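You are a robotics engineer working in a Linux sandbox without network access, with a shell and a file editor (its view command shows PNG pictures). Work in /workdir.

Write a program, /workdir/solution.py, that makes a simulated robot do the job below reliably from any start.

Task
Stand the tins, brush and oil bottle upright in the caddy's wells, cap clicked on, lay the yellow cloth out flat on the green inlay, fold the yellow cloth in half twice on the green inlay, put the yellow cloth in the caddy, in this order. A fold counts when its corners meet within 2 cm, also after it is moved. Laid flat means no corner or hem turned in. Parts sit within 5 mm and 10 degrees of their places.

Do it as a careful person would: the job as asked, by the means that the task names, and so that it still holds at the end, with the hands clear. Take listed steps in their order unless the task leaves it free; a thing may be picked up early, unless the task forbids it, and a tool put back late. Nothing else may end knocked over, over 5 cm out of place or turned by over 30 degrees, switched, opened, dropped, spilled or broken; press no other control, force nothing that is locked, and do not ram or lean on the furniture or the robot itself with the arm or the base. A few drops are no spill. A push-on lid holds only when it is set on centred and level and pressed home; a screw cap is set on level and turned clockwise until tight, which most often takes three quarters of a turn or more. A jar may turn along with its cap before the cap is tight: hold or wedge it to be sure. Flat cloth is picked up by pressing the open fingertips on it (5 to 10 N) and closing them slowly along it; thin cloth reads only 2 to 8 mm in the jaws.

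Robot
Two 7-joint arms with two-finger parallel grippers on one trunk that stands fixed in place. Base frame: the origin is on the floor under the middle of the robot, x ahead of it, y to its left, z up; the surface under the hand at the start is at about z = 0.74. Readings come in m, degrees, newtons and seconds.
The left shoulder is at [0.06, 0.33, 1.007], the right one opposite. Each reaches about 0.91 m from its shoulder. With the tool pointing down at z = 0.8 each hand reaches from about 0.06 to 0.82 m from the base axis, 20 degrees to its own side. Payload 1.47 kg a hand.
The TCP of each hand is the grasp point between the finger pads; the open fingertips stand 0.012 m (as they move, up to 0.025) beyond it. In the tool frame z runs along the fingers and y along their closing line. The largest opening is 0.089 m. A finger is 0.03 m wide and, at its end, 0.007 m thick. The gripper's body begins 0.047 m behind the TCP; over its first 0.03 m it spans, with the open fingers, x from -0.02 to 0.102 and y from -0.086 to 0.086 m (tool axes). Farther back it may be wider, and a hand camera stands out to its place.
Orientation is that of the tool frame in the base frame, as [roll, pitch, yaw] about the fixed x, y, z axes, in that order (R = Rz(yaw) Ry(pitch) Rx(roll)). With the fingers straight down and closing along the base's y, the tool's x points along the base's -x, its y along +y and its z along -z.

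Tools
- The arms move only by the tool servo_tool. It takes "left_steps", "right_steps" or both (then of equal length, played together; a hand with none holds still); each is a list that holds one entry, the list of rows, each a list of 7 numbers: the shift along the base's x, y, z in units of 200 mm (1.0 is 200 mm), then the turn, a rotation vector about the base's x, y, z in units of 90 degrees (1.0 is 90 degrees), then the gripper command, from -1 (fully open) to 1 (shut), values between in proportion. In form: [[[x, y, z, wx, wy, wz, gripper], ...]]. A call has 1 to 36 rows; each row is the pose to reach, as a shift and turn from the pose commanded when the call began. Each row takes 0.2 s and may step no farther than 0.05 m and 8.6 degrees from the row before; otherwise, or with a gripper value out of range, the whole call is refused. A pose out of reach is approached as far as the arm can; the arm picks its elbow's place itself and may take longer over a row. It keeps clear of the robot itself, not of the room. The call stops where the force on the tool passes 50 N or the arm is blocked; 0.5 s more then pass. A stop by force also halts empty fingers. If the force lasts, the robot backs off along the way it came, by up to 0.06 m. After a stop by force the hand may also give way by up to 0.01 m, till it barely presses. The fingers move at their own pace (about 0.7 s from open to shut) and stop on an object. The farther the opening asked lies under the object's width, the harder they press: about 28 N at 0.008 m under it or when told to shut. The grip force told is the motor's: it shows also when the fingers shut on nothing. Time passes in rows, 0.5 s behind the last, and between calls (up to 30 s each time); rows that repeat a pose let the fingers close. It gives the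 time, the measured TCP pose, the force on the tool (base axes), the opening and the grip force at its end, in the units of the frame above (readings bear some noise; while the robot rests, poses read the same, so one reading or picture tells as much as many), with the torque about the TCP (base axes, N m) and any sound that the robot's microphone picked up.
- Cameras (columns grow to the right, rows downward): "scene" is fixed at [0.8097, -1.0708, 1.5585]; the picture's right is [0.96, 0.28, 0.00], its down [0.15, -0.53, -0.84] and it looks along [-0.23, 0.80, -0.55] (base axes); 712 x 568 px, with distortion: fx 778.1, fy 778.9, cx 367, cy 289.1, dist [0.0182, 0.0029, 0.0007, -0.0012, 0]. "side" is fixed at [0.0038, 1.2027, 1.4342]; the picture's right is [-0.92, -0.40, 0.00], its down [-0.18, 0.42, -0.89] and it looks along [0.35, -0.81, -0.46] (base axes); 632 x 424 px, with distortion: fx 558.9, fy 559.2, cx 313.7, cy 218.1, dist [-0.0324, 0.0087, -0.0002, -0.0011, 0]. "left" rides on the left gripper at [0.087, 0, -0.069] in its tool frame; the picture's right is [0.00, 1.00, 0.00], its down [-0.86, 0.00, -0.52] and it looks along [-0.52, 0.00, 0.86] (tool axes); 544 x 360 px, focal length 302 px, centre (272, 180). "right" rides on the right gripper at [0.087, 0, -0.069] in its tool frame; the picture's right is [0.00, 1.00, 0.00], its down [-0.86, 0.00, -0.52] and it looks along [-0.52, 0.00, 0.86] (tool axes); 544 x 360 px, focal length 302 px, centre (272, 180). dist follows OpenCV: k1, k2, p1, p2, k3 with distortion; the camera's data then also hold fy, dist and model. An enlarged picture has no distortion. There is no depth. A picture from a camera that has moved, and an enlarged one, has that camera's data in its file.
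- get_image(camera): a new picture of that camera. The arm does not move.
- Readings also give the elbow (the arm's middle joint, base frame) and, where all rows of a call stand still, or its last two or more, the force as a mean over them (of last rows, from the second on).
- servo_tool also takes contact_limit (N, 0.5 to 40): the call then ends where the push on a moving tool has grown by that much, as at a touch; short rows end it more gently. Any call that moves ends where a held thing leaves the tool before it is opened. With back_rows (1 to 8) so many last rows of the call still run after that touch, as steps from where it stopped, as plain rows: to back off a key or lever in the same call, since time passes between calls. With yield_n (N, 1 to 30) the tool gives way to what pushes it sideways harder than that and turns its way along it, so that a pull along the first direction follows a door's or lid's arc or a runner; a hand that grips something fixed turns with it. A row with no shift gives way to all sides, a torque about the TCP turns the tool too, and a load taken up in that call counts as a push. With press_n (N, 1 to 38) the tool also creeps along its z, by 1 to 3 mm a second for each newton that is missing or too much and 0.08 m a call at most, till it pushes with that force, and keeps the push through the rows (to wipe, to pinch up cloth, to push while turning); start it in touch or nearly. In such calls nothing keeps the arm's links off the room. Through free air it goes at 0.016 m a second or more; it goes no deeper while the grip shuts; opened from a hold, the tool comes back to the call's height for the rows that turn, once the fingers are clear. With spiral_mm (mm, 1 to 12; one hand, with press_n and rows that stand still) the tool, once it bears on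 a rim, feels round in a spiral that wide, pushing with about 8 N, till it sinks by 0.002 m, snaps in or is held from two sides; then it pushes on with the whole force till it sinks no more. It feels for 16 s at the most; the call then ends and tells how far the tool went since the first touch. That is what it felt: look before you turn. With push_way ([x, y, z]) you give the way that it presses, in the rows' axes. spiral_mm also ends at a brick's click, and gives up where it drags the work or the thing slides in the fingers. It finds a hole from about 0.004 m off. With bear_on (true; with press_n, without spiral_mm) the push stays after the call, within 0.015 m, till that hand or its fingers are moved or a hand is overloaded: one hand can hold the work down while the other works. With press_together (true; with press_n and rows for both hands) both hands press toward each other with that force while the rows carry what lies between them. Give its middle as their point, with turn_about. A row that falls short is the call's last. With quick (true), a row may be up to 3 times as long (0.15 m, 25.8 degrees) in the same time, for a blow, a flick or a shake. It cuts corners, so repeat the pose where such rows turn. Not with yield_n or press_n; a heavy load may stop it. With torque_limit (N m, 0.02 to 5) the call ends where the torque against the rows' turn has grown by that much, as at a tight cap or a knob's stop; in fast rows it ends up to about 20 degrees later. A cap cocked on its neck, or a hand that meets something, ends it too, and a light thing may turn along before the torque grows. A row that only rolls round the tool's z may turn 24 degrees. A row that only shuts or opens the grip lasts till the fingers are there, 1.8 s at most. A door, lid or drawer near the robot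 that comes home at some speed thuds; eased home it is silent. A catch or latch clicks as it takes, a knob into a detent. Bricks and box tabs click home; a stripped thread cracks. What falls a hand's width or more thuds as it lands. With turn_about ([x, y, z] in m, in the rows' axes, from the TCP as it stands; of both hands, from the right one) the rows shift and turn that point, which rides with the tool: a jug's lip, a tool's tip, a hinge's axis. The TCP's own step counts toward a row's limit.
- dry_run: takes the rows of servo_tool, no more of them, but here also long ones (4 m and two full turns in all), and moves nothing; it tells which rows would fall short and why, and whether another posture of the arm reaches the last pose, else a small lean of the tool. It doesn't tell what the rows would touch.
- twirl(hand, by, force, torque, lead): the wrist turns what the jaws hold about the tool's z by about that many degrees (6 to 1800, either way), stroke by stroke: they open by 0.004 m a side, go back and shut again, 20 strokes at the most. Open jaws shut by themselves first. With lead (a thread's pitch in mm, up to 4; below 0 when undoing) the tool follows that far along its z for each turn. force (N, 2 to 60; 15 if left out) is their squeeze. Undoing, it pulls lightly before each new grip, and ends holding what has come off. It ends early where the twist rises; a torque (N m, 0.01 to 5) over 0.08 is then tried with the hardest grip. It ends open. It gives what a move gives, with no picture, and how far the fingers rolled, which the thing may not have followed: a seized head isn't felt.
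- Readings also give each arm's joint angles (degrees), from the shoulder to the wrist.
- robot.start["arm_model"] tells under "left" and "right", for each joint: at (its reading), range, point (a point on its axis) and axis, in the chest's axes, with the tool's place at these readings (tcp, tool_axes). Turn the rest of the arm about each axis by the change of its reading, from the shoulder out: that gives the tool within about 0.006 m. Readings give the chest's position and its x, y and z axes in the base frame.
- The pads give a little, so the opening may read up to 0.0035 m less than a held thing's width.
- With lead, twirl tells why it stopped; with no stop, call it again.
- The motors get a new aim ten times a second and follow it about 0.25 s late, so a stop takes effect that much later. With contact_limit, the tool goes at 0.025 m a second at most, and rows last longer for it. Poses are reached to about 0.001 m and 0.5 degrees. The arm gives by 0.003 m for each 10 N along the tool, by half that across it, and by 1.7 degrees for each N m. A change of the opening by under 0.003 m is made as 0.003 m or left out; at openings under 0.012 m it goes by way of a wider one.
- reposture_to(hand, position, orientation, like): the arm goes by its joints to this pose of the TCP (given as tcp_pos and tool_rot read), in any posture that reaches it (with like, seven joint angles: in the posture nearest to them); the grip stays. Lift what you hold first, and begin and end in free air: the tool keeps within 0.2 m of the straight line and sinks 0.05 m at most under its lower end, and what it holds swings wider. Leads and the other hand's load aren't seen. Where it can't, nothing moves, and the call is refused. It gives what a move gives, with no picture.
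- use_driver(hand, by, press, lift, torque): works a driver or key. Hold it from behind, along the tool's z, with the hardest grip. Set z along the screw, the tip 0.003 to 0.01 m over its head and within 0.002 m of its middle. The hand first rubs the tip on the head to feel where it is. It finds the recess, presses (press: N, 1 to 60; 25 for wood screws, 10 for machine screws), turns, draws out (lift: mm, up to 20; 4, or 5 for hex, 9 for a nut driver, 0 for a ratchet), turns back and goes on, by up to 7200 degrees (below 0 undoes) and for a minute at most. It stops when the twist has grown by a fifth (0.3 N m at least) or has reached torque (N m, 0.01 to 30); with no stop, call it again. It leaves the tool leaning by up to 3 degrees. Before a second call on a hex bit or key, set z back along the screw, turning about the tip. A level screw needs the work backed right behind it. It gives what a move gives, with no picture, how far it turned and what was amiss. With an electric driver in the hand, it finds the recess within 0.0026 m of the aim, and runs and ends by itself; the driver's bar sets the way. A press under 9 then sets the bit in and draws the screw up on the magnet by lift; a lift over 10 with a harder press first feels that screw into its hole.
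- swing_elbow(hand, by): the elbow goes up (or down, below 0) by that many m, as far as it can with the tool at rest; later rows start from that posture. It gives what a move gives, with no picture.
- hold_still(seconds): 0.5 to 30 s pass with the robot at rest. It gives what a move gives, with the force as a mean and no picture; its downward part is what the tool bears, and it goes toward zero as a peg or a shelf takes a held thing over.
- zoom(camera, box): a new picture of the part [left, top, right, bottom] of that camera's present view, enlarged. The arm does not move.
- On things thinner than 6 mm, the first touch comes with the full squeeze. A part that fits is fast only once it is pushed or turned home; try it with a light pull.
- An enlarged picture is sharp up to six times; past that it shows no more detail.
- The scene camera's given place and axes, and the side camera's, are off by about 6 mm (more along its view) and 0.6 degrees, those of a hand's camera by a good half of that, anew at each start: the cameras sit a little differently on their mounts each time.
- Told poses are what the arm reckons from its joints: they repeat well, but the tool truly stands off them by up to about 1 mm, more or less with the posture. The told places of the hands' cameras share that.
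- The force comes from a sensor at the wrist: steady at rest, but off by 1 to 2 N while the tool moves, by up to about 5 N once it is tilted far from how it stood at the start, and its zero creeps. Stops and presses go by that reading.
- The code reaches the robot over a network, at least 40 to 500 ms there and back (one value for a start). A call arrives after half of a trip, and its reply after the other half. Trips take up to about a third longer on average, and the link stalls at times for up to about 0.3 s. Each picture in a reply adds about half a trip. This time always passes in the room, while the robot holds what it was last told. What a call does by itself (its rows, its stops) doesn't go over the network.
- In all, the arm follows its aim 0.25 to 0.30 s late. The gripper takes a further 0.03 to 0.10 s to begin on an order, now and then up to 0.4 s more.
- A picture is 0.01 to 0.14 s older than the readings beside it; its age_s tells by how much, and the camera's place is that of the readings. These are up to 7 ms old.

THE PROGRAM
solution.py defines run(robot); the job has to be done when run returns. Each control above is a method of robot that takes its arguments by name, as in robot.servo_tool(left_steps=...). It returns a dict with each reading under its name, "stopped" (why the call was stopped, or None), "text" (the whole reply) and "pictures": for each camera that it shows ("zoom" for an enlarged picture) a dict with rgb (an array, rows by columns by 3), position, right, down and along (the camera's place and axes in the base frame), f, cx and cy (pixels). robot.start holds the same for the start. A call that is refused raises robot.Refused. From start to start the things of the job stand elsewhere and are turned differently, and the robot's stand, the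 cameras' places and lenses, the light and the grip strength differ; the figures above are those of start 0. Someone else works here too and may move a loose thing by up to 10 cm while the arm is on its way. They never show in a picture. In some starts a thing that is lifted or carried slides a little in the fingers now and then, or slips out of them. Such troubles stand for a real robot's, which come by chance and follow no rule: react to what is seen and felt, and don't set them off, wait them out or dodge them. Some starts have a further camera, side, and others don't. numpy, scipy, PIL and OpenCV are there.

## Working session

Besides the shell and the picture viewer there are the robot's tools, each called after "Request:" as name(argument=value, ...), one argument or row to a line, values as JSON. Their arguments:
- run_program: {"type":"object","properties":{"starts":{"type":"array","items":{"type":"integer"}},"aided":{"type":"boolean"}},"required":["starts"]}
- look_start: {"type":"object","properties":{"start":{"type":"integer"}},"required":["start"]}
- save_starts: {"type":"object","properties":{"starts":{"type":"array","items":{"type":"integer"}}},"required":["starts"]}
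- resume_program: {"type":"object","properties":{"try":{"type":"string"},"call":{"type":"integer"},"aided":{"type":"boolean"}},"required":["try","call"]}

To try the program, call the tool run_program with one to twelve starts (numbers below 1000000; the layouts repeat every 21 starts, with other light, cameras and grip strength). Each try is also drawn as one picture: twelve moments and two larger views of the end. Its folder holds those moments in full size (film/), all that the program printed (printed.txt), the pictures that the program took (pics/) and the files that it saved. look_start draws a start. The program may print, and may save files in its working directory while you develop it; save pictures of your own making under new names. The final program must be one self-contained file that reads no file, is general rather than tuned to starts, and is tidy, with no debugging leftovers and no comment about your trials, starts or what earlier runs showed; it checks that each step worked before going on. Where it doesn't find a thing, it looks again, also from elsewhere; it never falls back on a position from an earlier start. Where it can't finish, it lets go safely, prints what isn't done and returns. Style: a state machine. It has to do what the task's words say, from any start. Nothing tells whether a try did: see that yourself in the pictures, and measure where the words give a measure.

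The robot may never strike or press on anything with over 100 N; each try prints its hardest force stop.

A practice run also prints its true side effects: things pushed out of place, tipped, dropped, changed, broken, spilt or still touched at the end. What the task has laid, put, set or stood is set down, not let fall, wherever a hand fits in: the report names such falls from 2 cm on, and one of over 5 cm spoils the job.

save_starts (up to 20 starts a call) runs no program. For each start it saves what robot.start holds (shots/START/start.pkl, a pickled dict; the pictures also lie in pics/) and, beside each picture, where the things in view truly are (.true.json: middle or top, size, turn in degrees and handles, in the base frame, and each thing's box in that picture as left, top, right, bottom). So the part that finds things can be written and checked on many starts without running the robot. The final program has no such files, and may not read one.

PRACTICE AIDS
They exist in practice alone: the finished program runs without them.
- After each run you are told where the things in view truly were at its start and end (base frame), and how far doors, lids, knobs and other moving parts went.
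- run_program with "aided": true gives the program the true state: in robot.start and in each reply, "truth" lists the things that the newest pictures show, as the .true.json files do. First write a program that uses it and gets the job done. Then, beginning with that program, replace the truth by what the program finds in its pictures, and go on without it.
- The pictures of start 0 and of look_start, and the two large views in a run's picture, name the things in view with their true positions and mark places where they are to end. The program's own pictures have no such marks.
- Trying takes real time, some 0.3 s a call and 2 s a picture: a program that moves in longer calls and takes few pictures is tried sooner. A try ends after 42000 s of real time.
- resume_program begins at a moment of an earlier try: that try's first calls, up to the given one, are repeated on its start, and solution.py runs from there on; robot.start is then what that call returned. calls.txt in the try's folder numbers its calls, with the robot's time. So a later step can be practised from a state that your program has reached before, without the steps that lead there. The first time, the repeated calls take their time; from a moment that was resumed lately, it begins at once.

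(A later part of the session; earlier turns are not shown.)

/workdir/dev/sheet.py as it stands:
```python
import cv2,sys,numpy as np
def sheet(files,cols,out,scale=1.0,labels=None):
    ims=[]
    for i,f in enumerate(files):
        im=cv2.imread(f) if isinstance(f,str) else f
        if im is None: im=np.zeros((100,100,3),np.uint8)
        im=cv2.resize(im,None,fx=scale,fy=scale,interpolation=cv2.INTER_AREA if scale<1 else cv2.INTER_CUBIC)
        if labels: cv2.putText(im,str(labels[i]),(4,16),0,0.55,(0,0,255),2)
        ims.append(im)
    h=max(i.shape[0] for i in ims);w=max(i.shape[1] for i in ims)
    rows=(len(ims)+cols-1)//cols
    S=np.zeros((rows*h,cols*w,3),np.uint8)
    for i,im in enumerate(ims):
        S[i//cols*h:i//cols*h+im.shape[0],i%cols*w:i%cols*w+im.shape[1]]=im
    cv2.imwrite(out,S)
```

View /workdir/dev/a.png

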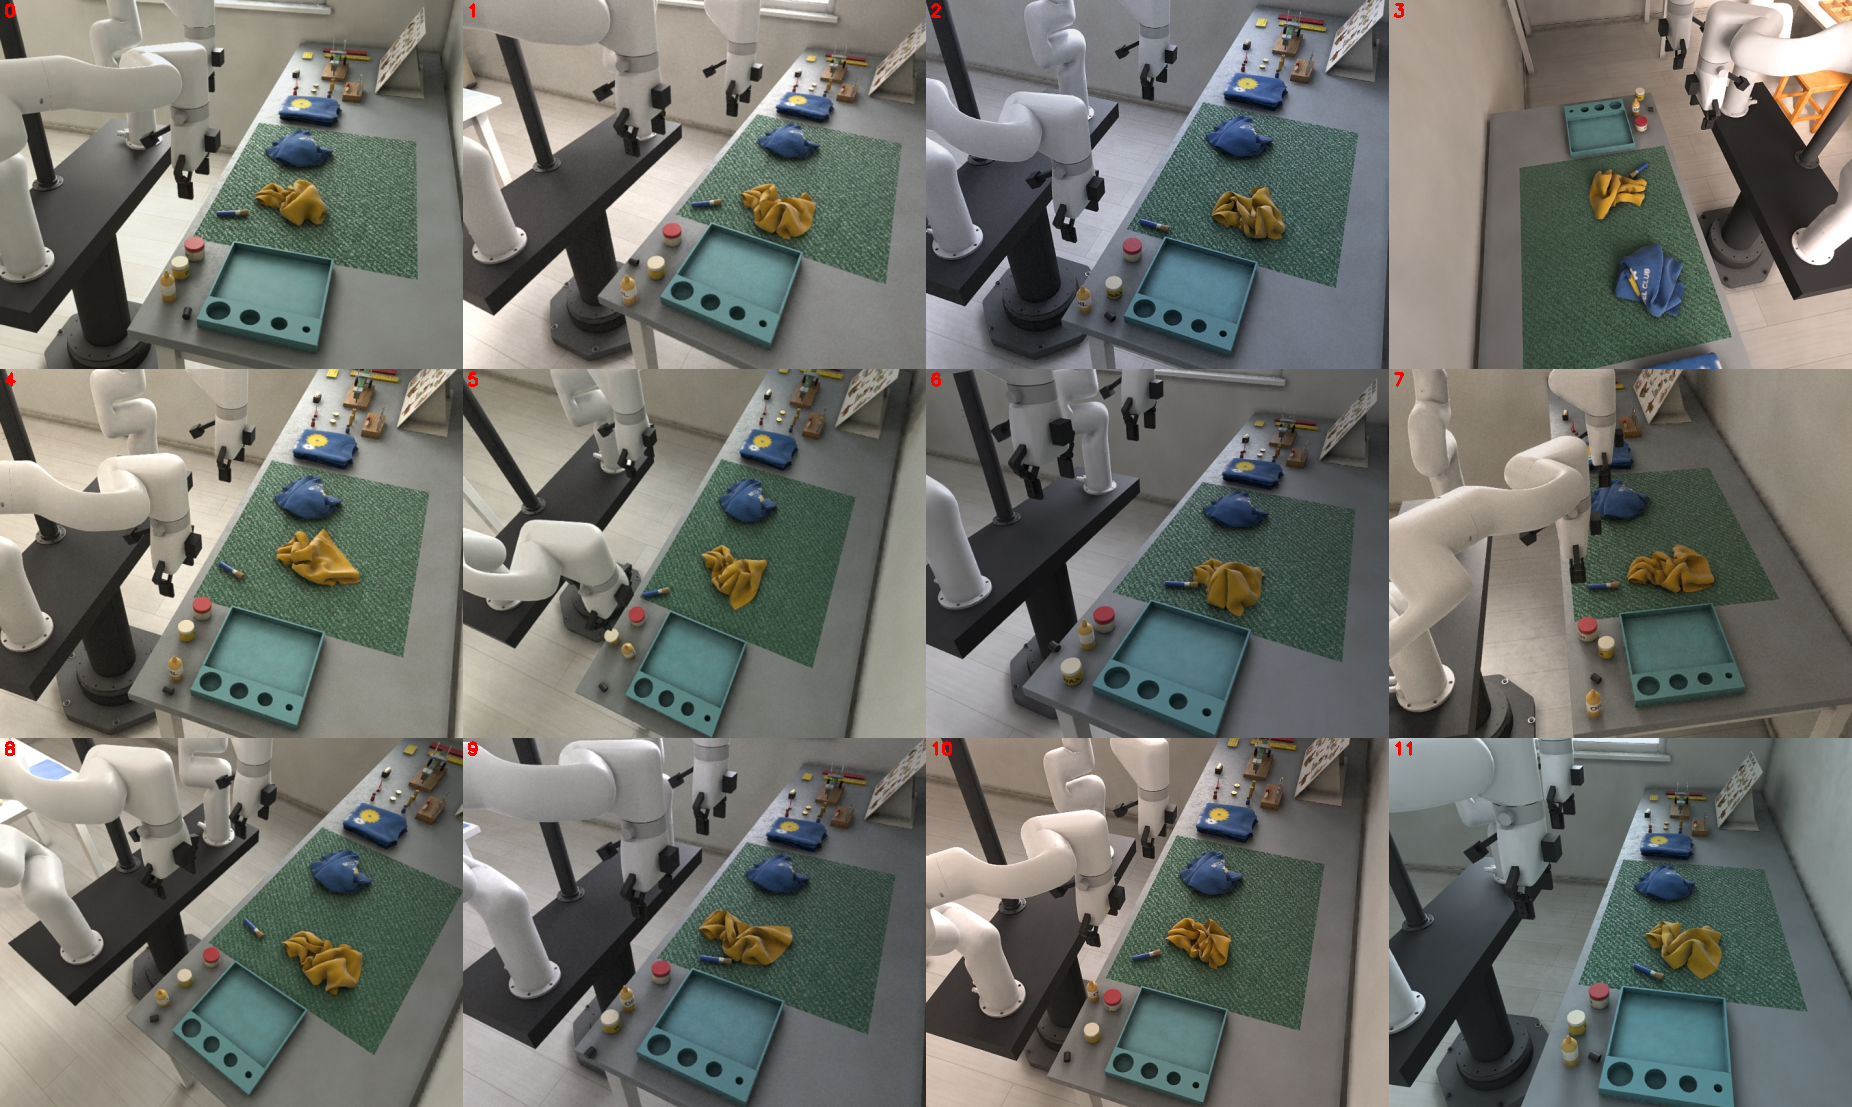

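View /workdir/dev/b.png

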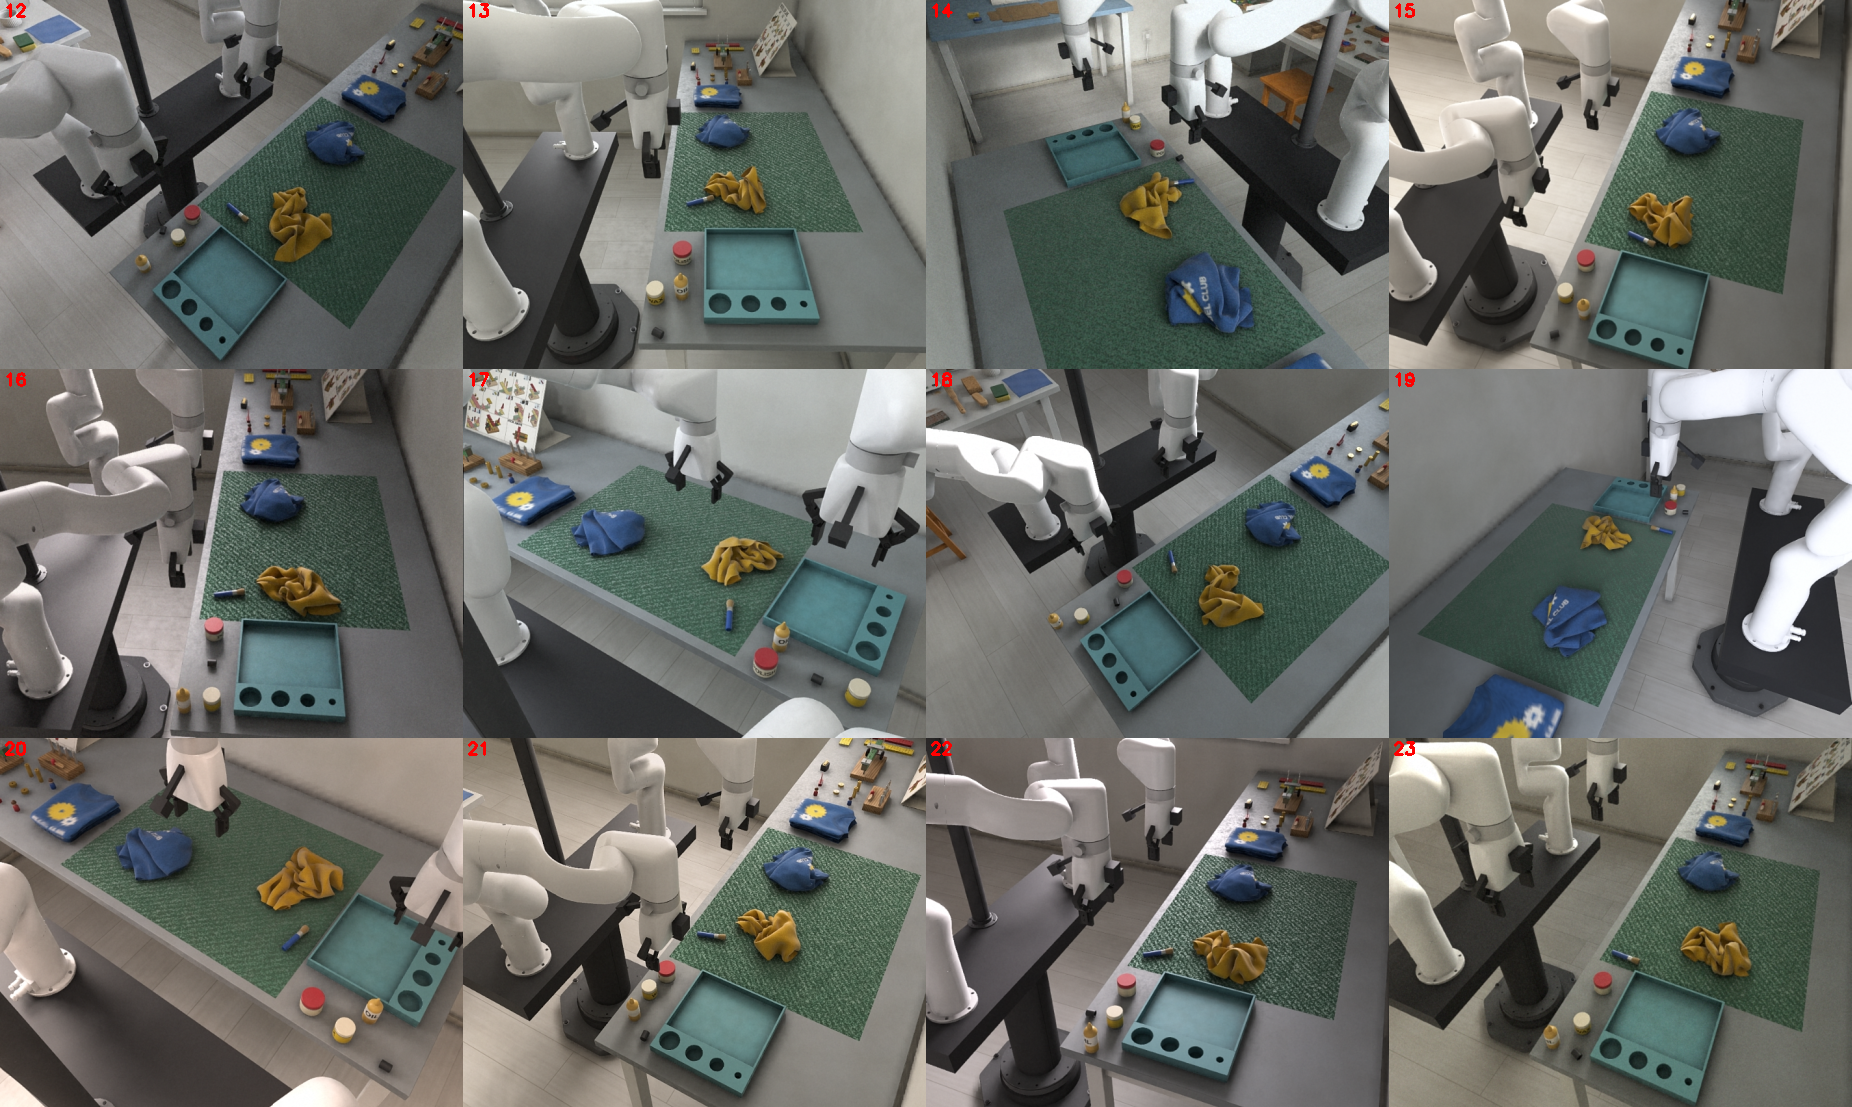

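```bash
cd /workdir; cat > dev/truth.py <<'E'
import json,os
def truth(i):
    T={}
    for c in ['scene','left','right','side']:
        f=f'/workdir/shots/{i}/pics/000_{c}.true.json'
        if os.path.exists(f):
            for t in json.load(open(f))['things']: T[t['name']+('T' if 'top' in t else '')]=t
    return T
E
python3 -c "
import sys,pickle; sys.path.insert(0,'dev')
from truth import *
import numpy as np
for i in range(24):
    T=truth(i); d=pickle.load(open(f'shots/{i}/start.pkl','rb'))
    c=np.array(T['caddy']['centre'])
    def r(n): 
        return (np.round((np.array(T[n]['centre'])-c)[:2]*1000).astype(int).tolist(),T[n].get('yaw')) if n in T else None
    print(i,c[:2],T['caddy']['yaw'],'P',r('polish tin')[0],'W',r('wax tin')[0],'O',r('oil bottle')[0],'B',r('dusting brush'),'C',r('black bottle cap'),'Y',r('yellow cloth')[0],list(d['pictures'])[3:],d['chest position'][2], d['pictures']['left']['f'],d['pictures']['right']['f'])
for i in range(0,24,3):
    d=pickle.load(open(f'shots/{i}/start.pkl','rb'))
    print(i,d['left_tcp_pos'],d['left_tool_rot'],d['left_joint angles'],d['right_tcp_pos'],d['right_tool_rot'],d['right_joint angles'])
print(set(k for i in range(40) for k in truth(i)))
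"
```

```text
0 [ 0.648 -0.27 ] -90.0 P [-207, 79] W [-215, 4] O [-214, -71] B ([-167, 267], 17.0) C ([-156, -109], 100.0) Y [-17, 358] ['side'] 1.007 301.8 301.8
1 [ 0.648 -0.17 ] -90.0 P [-196, 47] W [-174, -67] O [-191, -153] B ([-177, 218], 33.0) C ([-243, -63], 4.0) Y [9, 274] ['side'] 1.0069 301.8 301.8
2 [ 0.698 -0.27 ] -90.0 P [-186, 59] W [-179, -68] O [-226, -130] B ([-172, 177], -3.0) C ([-159, -136], -21.0) Y [63, 304] ['side'] 1.007 301.8 301.8
3 [ 0.648 -0.32 ] -90.0 P [-171, 30] W [-205, -146] O [-167, -55] B ([-114, 247], 31.0) C ([-234, -61], 166.0) Y [-7, 324] ['side'] 1.007 301.8 301.8
4 [ 0.648 -0.22 ] -90.0 P [-193, 96] W [-201, 15] O [-176, -99] B ([-177, 267], -21.0) C ([-176, -143], 174.0) Y [20, 390] ['side'] 1.0071 301.8 301.8
5 [ 0.698 -0.32 ] -90.0 P [-206, 76] W [-239, -10] O [-173, -29] B ([-198, 176], 35.0) C ([-194, -138], 160.0) Y [1, 342] ['side'] 1.0071 301.8 301.8
6 [ 0.648 -0.32 ] -90.0 P [-194, 31] W [-179, -121] O [-199, -35] B ([-83, 234], 16.0) C ([-261, -72], -175.0) Y [23, 276] ['side'] 1.007 301.8 301.8
7 [ 0.648 -0.32 ] -90.0 P [-209, 90] W [-169, 25] O [-215, -131] B ([-151, 257], -4.0) C ([-202, -49], 129.0) Y [39, 288] ['side'] 1.0071 301.8 301.8
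8 [ 0.598 -0.22 ] -90.0 P [-186, 97] W [-201, -2] O [-205, -87] B ([-157, 269], -13.0) C ([-191, -136], -128.0) Y [72, 300] ['side'] 1.007 301.8 301.8
9 [ 0.548 -0.27 ] -90.0 P [-190, 85] W [-218, -94] O [-215, -31] B ([-85, 200], 13.0) C ([-222, -170], 136.0) Y [-62, 311] ['side'] 1.0072 301.8 301.8
10 [ 0.548 -0.32 ] -90.0 P [-183, 65] W [-196, -46] O [-244, 69] B ([-152, 252], 34.0) C ([-235, -120], 115.0) Y [0, 351] ['side'] 1.0069 301.8 301.8
11 [ 0.698 -0.32 ] -90.0 P [-173, 93] W [-205, 7] O [-197, -69] B ([-66, 209], -24.0) C ([-150, -59], -19.0) Y [12, 330] ['side'] 1.007 301.8 301.8
12 [ 0.598 -0.32 ] -90.0 P [-213, 100] W [-187, 18] O [-197, -102] B ([-122, 205], -3.0) C ([-248, 8], 123.0) Y [24, 303] ['side'] 1.007 301.8 301.8
13 [ 0.648 -0.22 ] -90.0 P [-181, 46] W [-237, -72] O [-178, -61] B ([-138, 263], 21.0) C ([-223, -159], 152.0) Y [-14, 306] ['side'] 1.0071 301.8 301.8
14 [ 0.598 -0.271] -90.0 P [-201, 99] W [-199, -83] O [-188, -144] B ([-195, 274], -14.0) C ([-252, 164], -164.0) Y [-71, 319] ['side'] 1.0071 301.8 301.8
15 [ 0.698 -0.22 ] -90.0 P [-206, 72] W [-222, -36] O [-159, -67] B ([-84, 196], -13.0) C ([-211, -142], -146.0) Y [-39, 280] ['side'] 1.007 301.8 301.8
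16 [ 0.648 -0.27 ] -90.0 P [-193, 92] W [-177, -110] O [-240, -121] B ([-166, 235], 11.0) C ([-189, 0], -179.0) Y [20, 257] ['side'] 1.007 301.8 301.8
17 [ 0.548 -0.27 ] -90.0 P [-234, 74] W [-200, -108] O [-164, 71] B ([-148, 208], 27.0) C ([-202, -30], -89.0) Y [43, 277] ['side'] 1.007 301.8 301.8
18 [ 0.648 -0.32 ] -90.0 P [-208, 92] W [-185, -87] O [-220, -159] B ([-167, 263], -28.0) C ([-164, 25], -21.0) Y [35, 314] ['side'] 1.007 301.8 301.8
19 [ 0.648 -0.17 ] -90.0 P [-184, 34] W [-188, -116] O [-175, -46] B ([-187, 168], -1.0) C ([-245, 20], -163.0) Y [14, 274] ['side'] 1.0073 301.8 301.8
20 [ 0.548 -0.27 ] -90.0 P [-212, 70] W [-231, -16] O [-161, -44] B ([-79, 190], -9.0) C ([-241, -116], 92.0) Y [87, 272] ['side'] 1.007 301.8 301.8
21 [ 0.648 -0.27 ] -90.0 P [-207, 79] W [-215, 4] O [-214, -71] B ([-167, 267], 17.0) C ([-156, -109], 100.0) Y [-17, 358] ['side'] 1.0069 301.8 301.8
22 [ 0.648 -0.17 ] -90.0 P [-196, 47] W [-174, -67] O [-191, -153] B ([-177, 218], 33.0) C ([-243, -63], 4.0) Y [9, 274] ['side'] 1.0069 301.8 301.8Traceback (most recent call last):
  File "<string>", line 7, in <module>
    c=np.array(T['caddy']['centre'])
               ~^^^^^^^^^
KeyError: 'caddy'
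```

Request:
look_start(
  start=17,
)

```text
time_s: 0.0
left_tcp_pos: [0.5062, 0.0951, 0.9828]
left_tool_rot: [-180.0, 0.0, 180.0]
left_wrist_force: [0.0, 0.0, 0.0]
left_ft_torque: [0.0, 0.0, 0.0]
left_width: 0.0889
left_finger_force: 0.1
left_joint angles: [4.7, 6.6, 24.3, 107.1, -3.0, 66.9, -150.1]
left_elbow: [0.1391, 0.3019, 1.2931]
right_tcp_pos: [0.3713, -0.2757, 1.0754]
right_tool_rot: [-180.0, 0.0, -180.0]
right_wrist_force: [0.0, 0.0, 0.0]
right_ft_torque: [0.0, 0.0, 0.0]
right_width: 0.0889
right_finger_force: 0.1
right_joint angles: [71.9, -47.2, -39.8, 126.2, -28.1, 93.1, -139.3]
right_elbow: [0.034, -0.519, 1.2359]
chest position: [0.0001, 0.0001, 1.007]
chest axes: [[1.0, 0.0004, 0.0], [-0.0004, 1.0, 0.0], [0.0, 0.0, 1.0]]
pictures: runs/003_start17/pics/000_scene.png, runs/003_start17/pics/000_right.png, runs/003_start17/pics/000_left.png, runs/003_start17/pics/000_side.png
```

View /workdir/runs/003_start17/pics/000_scene.png

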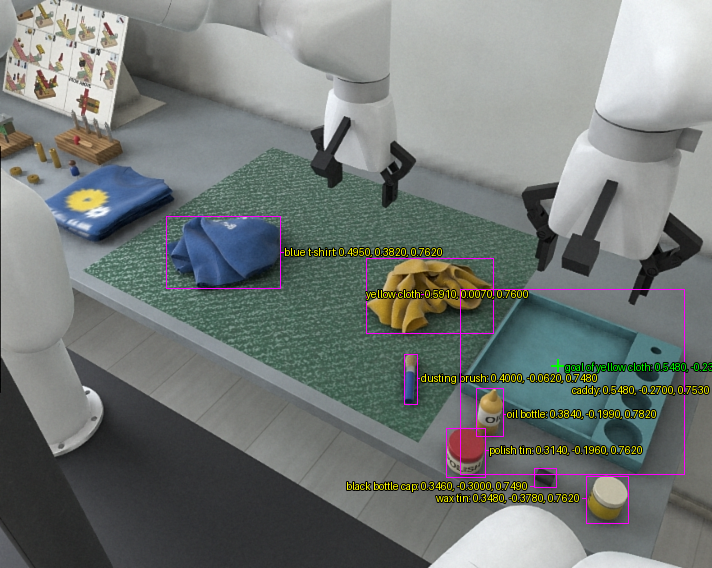

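```bash
cd /workdir; python3 -c "
import sys,pickle; sys.path.insert(0,'dev')
from truth import *
for i in range(0,24,2):
    d=pickle.load(open(f'shots/{i}/start.pkl','rb'))
    print(i,d['left_tcp_pos'],d['left_tool_rot'],d['left_joint angles'],d['right_tcp_pos'],d['right_tool_rot'],d['right_joint angles'])
print(set(k for i in range(40) for k in truth(i)))
print([i for i in range(40) if not os.path.exists(f'shots/{i}/pics/000_side.png')])
for i in range(21):
    print(i,truth(i).get('yellow cloth',{}).get('own_corners'),truth(i).get('yellow cloth',{}).get('top_z'))
print(truth(1)['blue t-shirt'])
"
```

```text
0 [0.3877, 0.0541, 1.0623] [179.9, -0.1, -179.9] [32.8, -9.9, 6.6, 111.9, 1.1, 78.1, -140.8] [0.475, -0.2513, 1.0042] [179.9, 0.0, 179.9] [100.5, -47.3, -67.4, 118.6, -42.8, 85.5, -133.8]
2 [0.4491, 0.1121, 1.0546] [-180.0, 0.0, -179.9] [27.2, -6.5, 1.9, 109.6, 0.2, 76.9, -150.8] [0.4695, -0.3655, 0.9967] [-180.0, 0.0, 180.0] [73.3, -35.8, -64.1, 123.0, -32.7, 76.8, -157.4]
4 [0.4457, 0.1207, 1.047] [-180.0, 0.0, 179.8] [41.2, -8.0, -11.8, 112.3, -1.7, 75.6, -150.3] [0.4614, -0.2441, 1.011] [179.9, -0.1, -179.8] [88.9, -34.6, -62.3, 121.3, -30.8, 78.3, -141.8]
6 [0.3853, 0.0702, 1.0858] [-180.0, 0.0, -180.0] [33.5, -12.0, 4.5, 110.1, 0.9, 81.9, -142.2] [0.3691, -0.2789, 1.0906] [-179.9, 0.1, -180.0] [72.7, -47.6, -39.0, 123.8, -28.0, 95.8, -139.1]
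8 [0.3745, 0.1146, 1.0848] [-179.7, 0.0, -179.8] [60.6, -20.6, -21.4, 116.6, -7.2, 82.5, -138.5] [0.3594, -0.155, 1.0901] [180.0, 0.0, -179.9] [58.0, -27.6, -20.9, 120.9, -9.6, 85.2, -139.9]
10 [0.3876, 0.0546, 1.0801] [-179.9, 0.1, 180.0] [36.3, -10.0, 3.3, 109.1, 0.6, 80.6, -140.5] [0.3759, -0.2692, 1.0916] [179.9, 0.2, 180.0] [73.5, -45.6, -39.6, 122.8, -27.3, 94.5, -139.1]
12 [0.3879, 0.0564, 1.0898] [-179.8, 0.1, 179.9] [36.5, -10.1, 3.0, 107.6, 0.6, 82.2, -140.7] [0.4142, -0.3534, 1.0908] [-180.0, 0.0, -180.0] [80.9, -54.1, -49.6, 116.2, -39.1, 102.2, -143.5]
14 [0.4516, 0.1012, 1.0169] [-180.0, 0.0, 180.0] [27.4, -4.6, 2.8, 113.8, 0.2, 70.8, -149.9] [0.5766, -0.3221, 0.9884] [180.0, 0.0, 179.9] [113.0, -43.3, -89.0, 100.5, -43.7, 83.0, -148.9]
16 [0.3852, 0.0707, 1.0699] [180.0, 0.0, -180.0] [39.9, -12.2, -1.2, 113.0, -0.3, 79.2, -141.2] [0.4002, -0.2322, 1.0426] [180.0, 0.0, -180.0] [76.5, -38.6, -45.0, 126.6, -26.4, 83.5, -138.3]
18 [0.3909, 0.0303, 1.0743] [-180.0, -0.1, -179.9] [32.5, -6.4, 9.0, 106.3, 1.1, 80.1, -138.6] [0.4306, -0.2803, 1.0314] [-180.0, 0.0, 180.0] [86.2, -48.0, -55.7, 123.7, -37.9, 88.7, -137.2]
20 [0.3767, 0.107, 1.0789] [180.0, 0.0, 180.0] [53.8, -18.5, -15.5, 116.5, -4.9, 81.4, -140.2] [0.4448, -0.3273, 1.004] [180.0, 0.0, -179.9] [69.5, -36.3, -55.8, 127.0, -30.1, 77.3, -153.1]
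22 [0.4324, 0.165, 1.0173] [180.0, 0.0, 180.0] [39.4, -13.9, -14.0, 122.8, -3.5, 70.8, -153.0] [0.4238, -0.1858, 1.0384] [-180.0, 0.0, -180.0] [81.3, -28.3, -48.5, 121.7, -21.3, 78.7, -139.2]
{'caddy', 'dusting brush', 'wax tin', 'polish tin', 'yellow cloth', 'green inlayT', 'oil bottle', 'blue t-shirt', 'caddyT', 'black bottle cap'}
[]
0 [[0.568, 0.133, 0.741], [0.521, 0.071, 0.753], [0.729, 0.063, 0.744], [0.645, 0.188, 0.741]] 0.809
1 [[0.609, 0.146, 0.741], [0.543, 0.116, 0.759], [0.728, 0.013, 0.743], [0.719, 0.21, 0.745]] 0.808
2 [[0.702, 0.039, 0.741], [0.666, -0.016, 0.762], [0.866, -0.01, 0.742], [0.744, 0.146, 0.744]] 0.805
3 [[0.575, 0.069, 0.741], [0.52, -0.007, 0.753], [0.699, -0.084, 0.741], [0.67, 0.06, 0.751]] 0.815
4 [[0.614, 0.219, 0.741], [0.578, 0.132, 0.756], [0.824, 0.133, 0.747], [0.692, 0.303, 0.741]] 0.806
5 [[0.645, 0.07, 0.741], [0.58, 0.041, 0.757], [0.754, -0.099, 0.743], [0.743, 0.064, 0.742]] 0.793
6 [[0.627, 0.011, 0.741], [0.565, -0.023, 0.76], [0.737, -0.134, 0.742], [0.729, 0.043, 0.741]] 0.818
7 [[0.623, 0.007, 0.741], [0.565, -0.059, 0.748], [0.799, -0.102, 0.741], [0.744, 0.098, 0.741]] 0.799
8 [[0.595, 0.115, 0.741], [0.545, 0.053, 0.756], [0.762, 0.009, 0.743], [0.688, 0.153, 0.753]] 0.8
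9 [[0.405, 0.061, 0.741], [0.372, 0.008, 0.762], [0.581, -0.027, 0.741], [0.606, 0.154, 0.742]] 0.797
10 [[0.48, 0.063, 0.741], [0.43, 0.006, 0.751], [0.61, -0.048, 0.741], [0.533, 0.08, 0.772]] 0.826
11 [[0.659, 0.048, 0.741], [0.607, 0.021, 0.768], [0.769, -0.113, 0.742], [0.78, 0.117, 0.744]] 0.801
12 [[0.582, 0.045, 0.741], [0.517, 0.008, 0.762], [0.657, -0.16, 0.742], [0.693, 0.071, 0.755]] 0.799
13 [[0.572, 0.148, 0.741], [0.516, 0.092, 0.748], [0.701, 0.002, 0.741], [0.637, 0.131, 0.774]] 0.829
14 [[0.459, 0.07, 0.741], [0.447, -0.049, 0.748], [0.57, -0.025, 0.741], [0.535, 0.195, 0.751]] 0.819
15 [[0.604, 0.106, 0.741], [0.542, 0.06, 0.757], [0.719, -0.008, 0.741], [0.669, 0.098, 0.773]] 0.817
16 [[0.607, 0.038, 0.741], [0.554, -0.003, 0.759], [0.79, -0.078, 0.744], [0.691, 0.086, 0.741]] 0.797
17 [[0.52, 0.066, 0.741], [0.479, -0.008, 0.75], [0.676, -0.08, 0.741], [0.565, 0.068, 0.779]] 0.803
18 [[0.64, 0.046, 0.741], [0.573, 0.026, 0.759], [0.718, -0.126, 0.741], [0.782, 0.07, 0.742]] 0.808
19 [[0.605, 0.138, 0.741], [0.547, 0.096, 0.749], [0.746, 0.033, 0.743], [0.708, 0.202, 0.744]] 0.806
20 [[0.563, 0.061, 0.741], [0.508, 0.003, 0.755], [0.723, -0.069, 0.744], [0.689, 0.071, 0.752]] 0.802
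{'name': 'blue t-shirt', 'centre': [0.594, 0.482, 0.762], 'corners': [[0.484, 0.464, 0.755], [0.598, 0.387, 0.756], [0.701, 0.514, 0.75], [0.539, 0.599, 0.745]], 'top_z': 0.805, 'own_corners': [[0.544, 0.459, 0.743], [0.599, 0.488, 0.742], [0.627, 0.42, 0.741], [0.551, 0.597, 0.741]], 'lies_open': 0.22, 'neck': [0.64, 0.517, 0.742], 'box': [121, 200, 207, 239]}
```

```bash
cd /workdir; cat > dev/base0.py <<'E'
import time
import numpy as np
import cv2
from scipy.spatial.transform import Rotation as Rot

OPEN = 0.089
def unit(v):
    v = np.asarray(v, float); return v / (np.linalg.norm(v) + 1e-12)
def rot(axis, deg):
    return Rot.from_rotvec(unit(axis) * np.radians(deg)).as_matrix()
DOWN = np.array([[-1., 0, 0], [0, 1, 0], [0, 0, -1]])
def tool(yaw=0., pitch=0., roll=0.):
    """pitch>0: fingers point toward the way the camera looks"""
    return rot([0,0,1], yaw) @ rot([0,1,0], -pitch) @ rot([1,0,0], roll) @ DOWN

class Bot:
    def __init__(s, robot):
        s.r = robot; s.last = robot.start; s.n = 0
        s.grip = {h: (OPEN if robot.start[h + '_width'] > 0.08 else (0.0 if robot.start[h+'_finger_force']>5 else robot.start[h + '_width'])) for h in ('left', 'right')}
        s.t0=time.time()
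    def call(s, name, **k):
        t=time.time()
        r = getattr(s.r, name)(**k); s.n += 1
        if 'left_tcp_pos' in r: s.last = r
        s.dt=time.time()-t
        return r
    def pos(s, h): return np.array(s.last[h + '_tcp_pos'])
    def ori(s, h): return Rot.from_euler('xyz', s.last[h + '_tool_rot'], degrees=True).as_matrix()
    def rows(s, h, way, step=0.045, turn=8.0, n=None):
        p0, R0 = s.pos(h), s.ori(h); p, R, g = p0, R0, s.grip[h]; out = []
        for i,w in enumerate(way):
            q = p if w[0] is None else np.asarray(w[0], float)
            Q = R if len(w) < 2 or w[1] is None else w[1]
            g2 = g if len(w) < 3 or w[2] is None else w[2]
            rv = Rot.from_matrix(Q @ R.T).as_rotvec()
            m = max(1, int(np.ceil(np.linalg.norm(q - p) / step)), int(np.ceil(np.degrees(np.linalg.norm(rv)) / turn)), w[3] if len(w)>3 else 1)
            if n: m=n[i]
            for k in range(1, m + 1):
                a = k / m
                out.append((p + (q - p) * a, Rot.from_rotvec(rv * a).as_matrix() @ R, g + (g2 - g) * a))
            p, R, g = q, Q, g2
        return out
    def move(s, left=None, right=None, step=0.045, turn=8.0, **k):
        W = {h: w for h, w in (('left', left), ('right', right)) if w is not None}
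        P = {h: s.rows(h, w, step, turn) for h, w in W.items()}
        if len(P)==2 and len(left)==len(right):
            cnt=lambda h,i: len(s.rows(h,W[h][:i+1],step,turn))-len(s.rows(h,W[h][:i],step,turn))
            n=[max(cnt('left',i),cnt('right',i)) for i in range(len(left))]
            P = {h: s.rows(h, w, step, turn,n) for h, w in W.items()}
        N = max(len(p) for p in P.values())
        for h in P: P[h] += [P[h][-1]] * (N - len(P[h]))
        for i in range(0, N, 36):
            a = {}
            for h in P:
                p0, R0 = s.pos(h), s.ori(h)
                a[h + '_steps'] = [[list((p - p0) / 0.2) + list(Rot.from_matrix(R @ R0.T).as_rotvec() / (np.pi / 2)) + [float(np.clip(1 - 2 * g / OPEN, -1, 1))] for p, R, g in P[h][i:i + 36]]]
                a[h + '_steps'] = [[[float(x) for x in r] for r in a[h + '_steps'][0]]]
                s.grip[h] = P[h][min(i + 35, N - 1)][2]
            r = s.call('servo_tool', **a, **k)
            print(f'#{s.n} move N={N} real {s.dt:.1f}s t={r["time_s"]}', *[f'{h[0]} {r[h+"_tcp_pos"]} {r[h+"_tool_rot"]} F{r[h+"_wrist_force"]} w{r[h+"_width"]} g{r[h+"_finger_force"]}' for h in P], r['stopped'] or '', list(r.get('pictures',{})))
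            if r['stopped']: print('   ', r['text'][:300].split('time_s')[0]); break
        return r
    def pic(s, cam, box=None):
        if box is None: r = s.call('get_image', camera=cam); p= r['pictures'][cam]
        else: r = s.call('zoom', camera=cam, box=[int(x) for x in box]); p= r['pictures']['zoom']
        p['truth']=r.get('truth')
        print(f'#{s.n} pic {cam} {box} real {s.dt:.1f}s', p['rgb'].shape, p['f'])
        return p
def project(p, X):
    d = np.asarray(X, float) - p['position']
    z = d @ p['along']
    return np.stack([p['cx'] + p['f'] * (d @ p['right']) / z, p['cy'] + p['f'] * (d @ p['down']) / z], -1)
def T(r, name):
    t=r['truth']
    if isinstance(t,dict): t=t['things']
    return [x for x in t if x['name']==name and 'centre' in x][0]
def zoom_at(b,h,X,w=90):
    R=b.ori(h); c={'position':b.pos(h)+R@[0.087,0,-0.069],'right':R@[0,1,0],'down':R@[-.856,0,-.517],'along':R@[-.517,0,.856],'f':301.8,'cx':272,'cy':180}
    u,v=project(c,X); hh=w*360/544
    u=np.clip(u,w/2,544-w/2); v=np.clip(v,hh/2,360-hh/2)
    return b.pic(h,[u-w/2,v-hh/2,u+w/2,v+hh/2])
E
cat > dev/e1.py <<'E'
def run(robot):
    b=Bot(robot)
    print(robot.start['truth'])
    cl=np.array(T(robot.start,'yellow cloth')['centre']); cad=np.array(T(robot.start,'caddy')['centre']); cap=np.array(T(robot.start,'black bottle cap')['centre']); br=np.array(T(robot.start,'dusting brush')['centre'])
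    oil=np.array(T(robot.start,'oil bottle')['centre'])
    r=b.move(left=[([cl[0]-0.06,cl[1],0.95],tool(0,-15))],right=[([cad[0]-0.05,cad[1]-0.1,0.92],tool(0,-15))])
    print(r['text'])
    p=b.pic('left'); print(p['truth'])
    zoom_at(b,'left',cl,270)
    zoom_at(b,'left',cl+[-0.08,0,0],120)
    b.pic('right')
    zoom_at(b,'right',cad+[0,-0.1,0],270)
    b.move(right=[([cap[0]-0.02,cap[1],0.90],tool(0,0))])
    b.pic('right')
    zoom_at(b,'right',cap,60)
    zoom_at(b,'right',oil,120)
    b.move(right=[([cap[0],cap[1]+0.02,0.88],tool(90,0))])
    zoom_at(b,'right',cap,60)
    b.move(right=[([cap[0],cap[1]-0.02,0.88],tool(-90,0))])
    zoom_at(b,'right',cap,60)
    b.move(right=[([0.45,-0.3,1.0],tool(0,0))],left=[([br[0],br[1],0.88],tool(0,-10))])
    zoom_at(b,'left',br,180)
    c=np.array(T(robot.start,'yellow cloth')['own_corners'][2])
    g=c+unit(cl-c)*0.02
    b.move(left=[([g[0],g[1],0.90],tool(0,0),0.05),([g[0],g[1],0.78],)])
    b.move(left=[([g[0],g[1],0.74],)],contact_limit=6)
    b.pic('left')
    b.move(left=[(None,None,0.0,8)],press_n=7)
    b.pic('left')
    b.move(left=[([g[0],g[1],0.9],),([0.6,0.05,1.2],)])
    p=b.pic('scene'); print(p['truth'])
    b.pic('side')
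    b.call('hold_still',seconds=2); print(b.dt)
    b.pic('scene',[300,100,650,380])
E
cat dev/base0.py dev/e1.py > solution.py
```

```text
(no output)
```

Request:
run_program(
  starts=[0],
  aided=true,
)

```text
start 0: the program ran to its end; ended at 39 s after 26 calls; force stops 0; side effects: polishing cloth is still touched; picture: runs/004_start0/film.png
truly, at the start (base frame, m): polish tin middle [0.441, -0.191, 0.762], turned -89.0 degrees; wax tin middle [0.433, -0.266, 0.762], turned 114.0 degrees; oil bottle middle [0.434, -0.341, 0.782], turned -84.0 degrees; dusting brush middle [0.481, -0.003, 0.748], turned 17.0 degrees; black bottle cap middle [0.492, -0.379, 0.749], turned 100.0 degrees; yellow cloth middle [0.631, 0.088, 0.763], its own corners [[0.568, 0.133, 0.741], [0.521, 0.071, 0.753], [0.729, 0.063, 0.744], [0.645, 0.188, 0.741]], 21% lying open; green inlay top [0.688, 0.227, 0.74], turned -90.0 degrees; caddy top [0.648, -0.238, 0.745], turned -90.0 degrees; caddy middle [0.648, -0.27, 0.753], turned -90.0 degrees
truly, at the end (base frame, m): polish tin middle [0.441, -0.191, 0.762], turned -89.0 degrees; wax tin middle [0.433, -0.266, 0.762], turned 114.0 degrees; oil bottle middle [0.434, -0.341, 0.782], turned -84.0 degrees; dusting brush middle [0.481, -0.003, 0.748], turned 17.0 degrees; black bottle cap middle [0.492, -0.379, 0.749], turned 100.0 degrees; yellow cloth middle [0.596, 0.066, 0.898], its own corners [[0.588, 0.133, 0.741], [0.557, 0.001, 0.741], [0.657, 0.06, 1.061], [0.634, 0.044, 0.868]], 10% lying open; green inlay top [0.688, 0.227, 0.74], turned -90.0 degrees; caddy top [0.648, -0.238, 0.745], turned -90.0 degrees; caddy middle [0.648, -0.27, 0.753], turned -90.0 degrees
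.0887 g0.1 r [0.4495, -0.3005, 0.9994] [179.8, 0.0, -180.0] F[-0.7, 0.2, 0.0] w0.0887 g0.2  []
#16 pic left [np.float64(181.73415553582265), np.float64(109.27129252602771), np.float64(361.73415553582265), np.float64(228.38893958485124)] real 0.4s (360, 544, 3) 912.0
#17 move N=9 real 3.4s t=21.8 l [0.7107, 0.0686, 0.7796] [179.9, 0.1, 179.9] F[0.2, 0.1, 0.1] w0.0495 g0.1  []
#18 move N=1 real 6.3s t=23.7 l [0.7114, 0.0676, 0.7649] [180.0, 0.3, 179.9] F[0.4, 0.3, 2.3] w0.0495 g0.3 stopped in row 1 (left hand): the force on the tool changed by as much as was asked; the commanded pose now lies on the row's line, as far along as the tool got []
    
#19 pic left None real 1.1s (360, 544, 3) 301.8
#20 move N=8 real 33.2s t=31.6 l [0.7119, 0.0664, 0.7664] [-179.6, 0.4, 179.8] F[0.0, -0.9, 6.2] w0.006 g3.2  []
#21 pic left None real 1.7s (360, 544, 3) 301.8
#22 move N=11 real 15.7s t=34.6 l [0.6363, 0.0584, 1.0886] [-179.9, 0.3, -179.9] F[0.1, 0.0, 0.1] w0.0035 g28.0  []
#23 pic scene None real 1.6s (568, 712, 3) 778.1
[{'name': 'polish tin', 'centre': [0.441, -0.191, 0.762], 'size': [0.047, 0.047, 0.044], 'yaw': -89.0, 'tilt': 0, 'foot_top_z': [0.74, 0.784]}, {'name': 'wax tin', 'centre': [0.433, -0.266, 0.762], 'size': [0.039, 0.039, 0.045], 'yaw': 114.0, 'tilt': 0, 'foot_top_z': [0.74, 0.785]}, {'name': 'oil bottle', 'centre': [0.434, -0.341, 0.782], 'size': [0.03, 0.03, 0.084], 'yaw': -84.0, 'tilt': 0, 'foot_top_z': [0.74, 0.824]}, {'name': 'dusting brush', 'centre': [0.481, -0.003, 0.748], 'size': [0.018, 0.018, 0.088], 'yaw': 17.0, 'tilt': 88, 'foot_top_z': [0.738, 0.759]}, {'name': 'black bottle cap', 'centre': [0.492, -0.379, 0.749], 'size': [0.018, 0.018, 0.022], 'yaw': 100.0, 'tilt': 90, 'foot_top_z': [0.74, 0.758]}, {'name': 'yellow cloth', 'centre': [0.595, 0.067, 0.899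], 'corners': [[0.52, 0.098, 0.877], [0.556, 0.002, 0.741], [0.666, 0.036, 1.054], [0.588, 0.142, 0.751]], 'top_z': 1.082, 'own_corners': [[0.588, 0.133, 0.741], [0.556, 0.002, 0.741], [0.657, 0.06, 1.061], [0.63, 0.041, 0.869]], 'lies_open': 0.11}, {'name': 'green inlay', 'top': [0.688, 0.227, 0.74], 'size': [0.71, 0.56], 'yaw': -90.0}, {'name': 'caddy', 'top': [0.648, -0.238, 0.745], 'size': [0.19, 0.24], 'yaw': -90.0}, {'name': 'caddy', 'centre': [0.648, -0.27, 0.753], 'size': [0.265, 0.25, 0.026], 'yaw': -90.0, 'tilt': 0, 'foot_top_z': [0.74, 0.766]}]
#24 pic side None real 2.1s (424, 632, 3) 558.9
12.177126407623291
#26 pic scene [300, 100, 650, 380] real 1.7s (571, 712, 3) 1584.5
```

View /workdir/runs/004_start0/film.png

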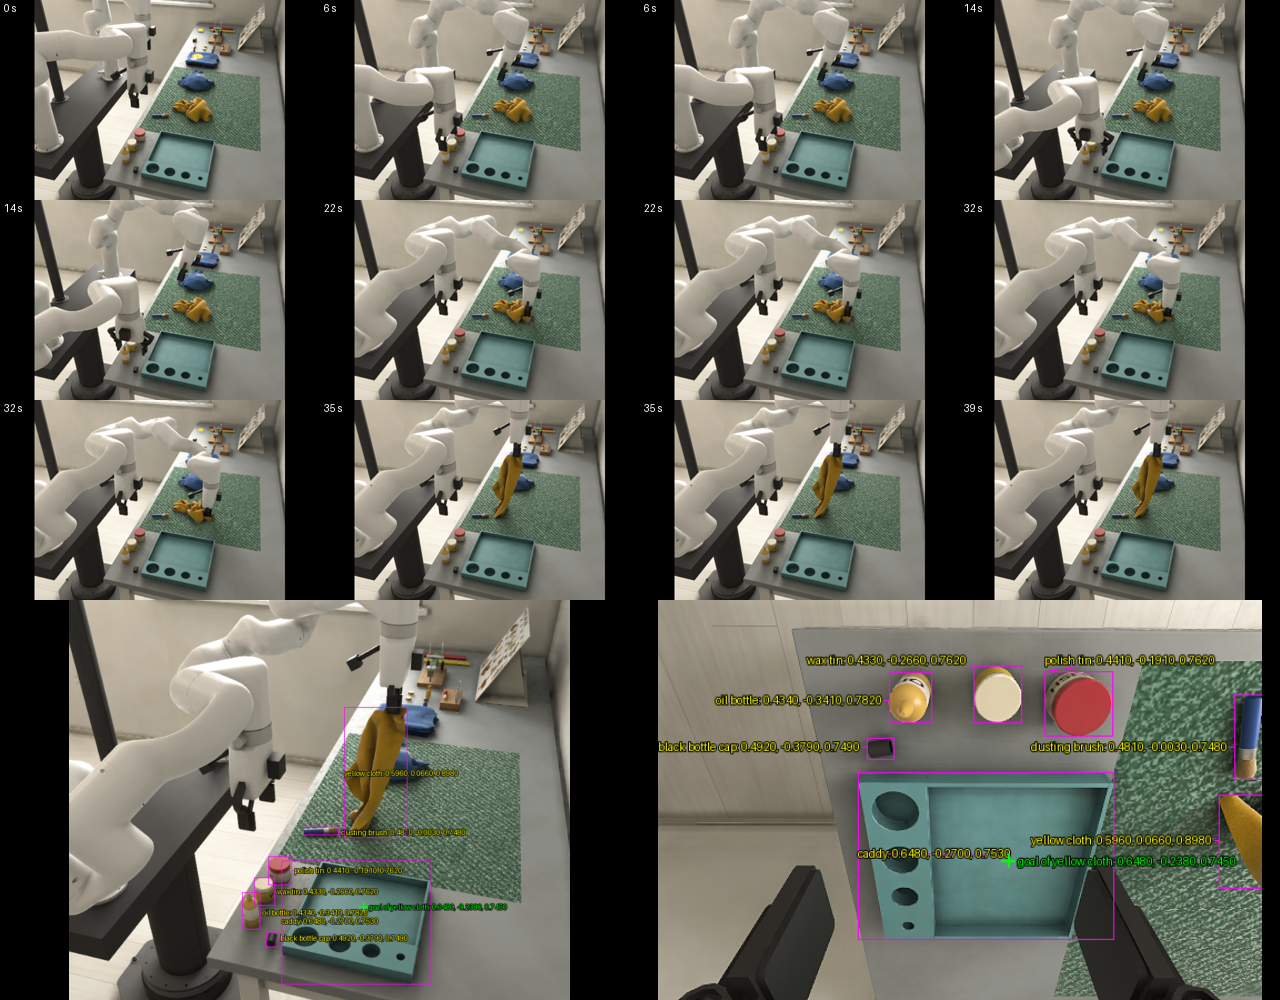

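```bash
cd /workdir; ls runs/004_start0 runs/004_start0/pics; cat runs/004_start0/calls.txt | cut -c1-150 | head -8; grep -v '^\[{' runs/004_start0/printed.txt | cut -c1-220 | head -42
```

```text
runs/004_start0:
calls.txt
film
film.png
pics
printed.txt
solution.py

runs/004_start0/pics:
000_left.json
000_left.png
000_right.json
000_right.png
000_scene.json
000_scene.png
000_side.json
000_side.png
002_left.json
002_left.png
003_zoom.json
003_zoom.png
004_zoom.json
004_zoom.png
005_right.json
005_right.png
006_zoom.json
006_zoom.png
009_right.json
009_right.png
010_zoom.json
010_zoom.png
011_zoom.json
011_zoom.png
013_zoom.json
013_zoom.png
016_zoom.json
016_zoom.png
018_zoom.json
018_zoom.png
022_left.json
022_left.png
025_left.json
025_left.png
027_scene.json
027_scene.png
028_side.json
028_side.png
030_zoom.json
030_zoom.png
1 2.5 s servo_tool
2 2.7 s get_image
3 3.1 s zoom
4 3.4 s zoom
5 3.8 s get_image
6 4.2 s zoom
7 5.7 s servo_tool
8 5.9 s get_image
#1 move N=5 real 1.8s t=2.5 l [0.5698, 0.0875, 0.9504] [-179.8, -14.8, 179.7] F[0.2, 0.0, 0.3] w0.0887 g0.1 r [0.5976, -0.3698, 0.9208] [-180.0, -15.0, 179.9] F[-0.2, 0.3, -0.1] w0.0887 g0.1  []
time_s: 2.5
left_tcp_pos: [0.5698, 0.0875, 0.9504]
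left_tool_rot: [-179.8, -14.8, 179.7]
left_wrist_force: [0.2, 0.0, 0.3]
left_ft_torque: [0.02, 0.02, -0.02]
left_width: 0.0887
left_finger_force: 0.1
left_joint angles: [22.5, 31.5, 0.7, 74.9, 5.5, 87.3, -158.1]
left_elbow: [0.2431, 0.2541, 1.229]
right_tcp_pos: [0.5976, -0.3698, 0.9208]
right_tool_rot: [-180.0, -15.0, 179.9]
right_wrist_force: [-0.2, 0.3, -0.1]
right_ft_torque: [-0.05, -0.03, 0.01]
right_width: 0.0887
right_finger_force: 0.1
right_joint angles: [128.9, -55.5, -102.5, 81.7, -47.5, 98.2, -154.8]
right_elbow: [0.2561, -0.491, 1.1641]
left joints allow a turn about the tool's z of: [20.0, -350.0]
right joints allow a turn about the tool's z of: [350.0, -20.0]
chest position: [-0.0, -0.0, 1.007]
chest axes: [[1.0, 0.0, 0.0], [0.0, 1.0, 0.0], [0.0, 0.0, 1.0]]
#2 pic left None real 0.5s (360, 544, 3) 301.8
#3 pic left [np.float64(138.40161064291078), np.float64(135.60265576279684), np.float64(408.4016106429108), np.float64(314.2791263510321)] real 0.5s (360, 544, 3) 606.9
#4 pic left [np.float64(213.13828582261033), np.float64(105.69599129702458), np.float64(333.1382858226103), np.float64(185.1077560029069)] real 0.5s (360, 544, 3) 1357.9
#5 pic right None real 0.5s (360, 544, 3) 301.8
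#6 pic right [np.float64(136.87891417285067), np.float64(134.53618047655343), np.float64(406.87891417285067), np.float64(313.2126510647887)] real 0.4s (360, 544, 3) 606.9
#7 move N=3 real 1.2s t=5.7 r [0.472, -0.3779, 0.9005] [-179.8, 0.3, -179.8] F[-0.9, 1.0, 0.3] w0.0887 g0.0  []
#8 pic right None real 0.6s (360, 544, 3) 301.8
#9 pic right [np.float64(241.2068141577829), np.float64(131.49087137352538), np.float64(301.2068141577829), np.float64(171.19675372646654)] real 0.5s (360, 544, 3) 2715.9
#10 pic right [np.float64(272.98833112202914), np.float64(50.31747501903379), np.float64(392.98833112202914), np.float64(129.72923972491614)] real 0.5s (360, 544, 3) 1368.0
#11 move N=12 real 2.3s t=9.9 r [0.4815, -0.3686, 0.8898] [-179.9, -0.4, -135.5] F[-0.4, 0.4, 0.3] w0.0887 g0.0  []
#12 pic right [np.float64(222.52533609167568), np.float64(115.93116180776693), np.float64(282.5253360916757), np.float64(155.6370441607081)] real 0.4s (360, 544, 3) 2715.9
#13 move N=17 real 3.0s t=14.4 r [0.4923, -0.3986, 0.88] [-179.9, 0.0, 90.2] F[-0.5, 0.9, 0.2] w0.0887 g0.1  []
#14 pic right [np.float64(241.9956892615648), np.float64(93.19960305349653), np.float64(301.9956892615648), np.float64(132.9054854064377)] real 0.6s (360, 544, 3) 2736.0
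#15 move N=12 real 2.8s t=18.7 l [0.4814, -0.0028, 0.879] [180.0, -10.2, -179.9] F[0.5, -0.3, 0.7] w0.0887 g0.1 r [0.4495, -0.3005, 0.9994] [179.8, 0.0, -180.0] F[-0.7, 0.2, 0.0] w0.0887 g0.2  []
#16 pic left [np.float64(181.73415553582265), np.float64(109.27129252602771), np.float64(361.73415553582265), np.float64(228.38893958485124)] real 0.4s (360, 544, 3) 912.0
#17 move N=9 real 3.4s t=21.8 l [0.7107, 0.0686, 0.7796] [179.9, 0.1, 179.9] F[0.2, 0.1, 0.1] w0.0495 g0.1  []
#18 move N=1 real 6.3s t=23.7 l [0.7114, 0.0676, 0.7649] [180.0, 0.3, 179.9] F[0.4, 0.3, 2.3] w0.0495 g0.3 stopped in row 1 (left hand): the force on the tool changed by as much as was asked; the commanded pose now lies 
    
#19 pic left None real 1.1s (360, 544, 3) 301.8
#20 move N=8 real 33.2s t=31.6 l [0.7119, 0.0664, 0.7664] [-179.6, 0.4, 179.8] F[0.0, -0.9, 6.2] w0.006 g3.2  []
```

```bash
cd /workdir; python3 -c "
import sys; sys.path.insert(0,'dev')
from sheet import *
d='runs/004_start0/pics/'
sheet([d+x+'.png' for x in ['003_zoom','004_zoom','006_zoom','010_zoom','011_zoom','013_zoom','016_zoom','018_zoom','025_left']],3,'dev/a.png',1.0)
"
```

```text
(no output)
```

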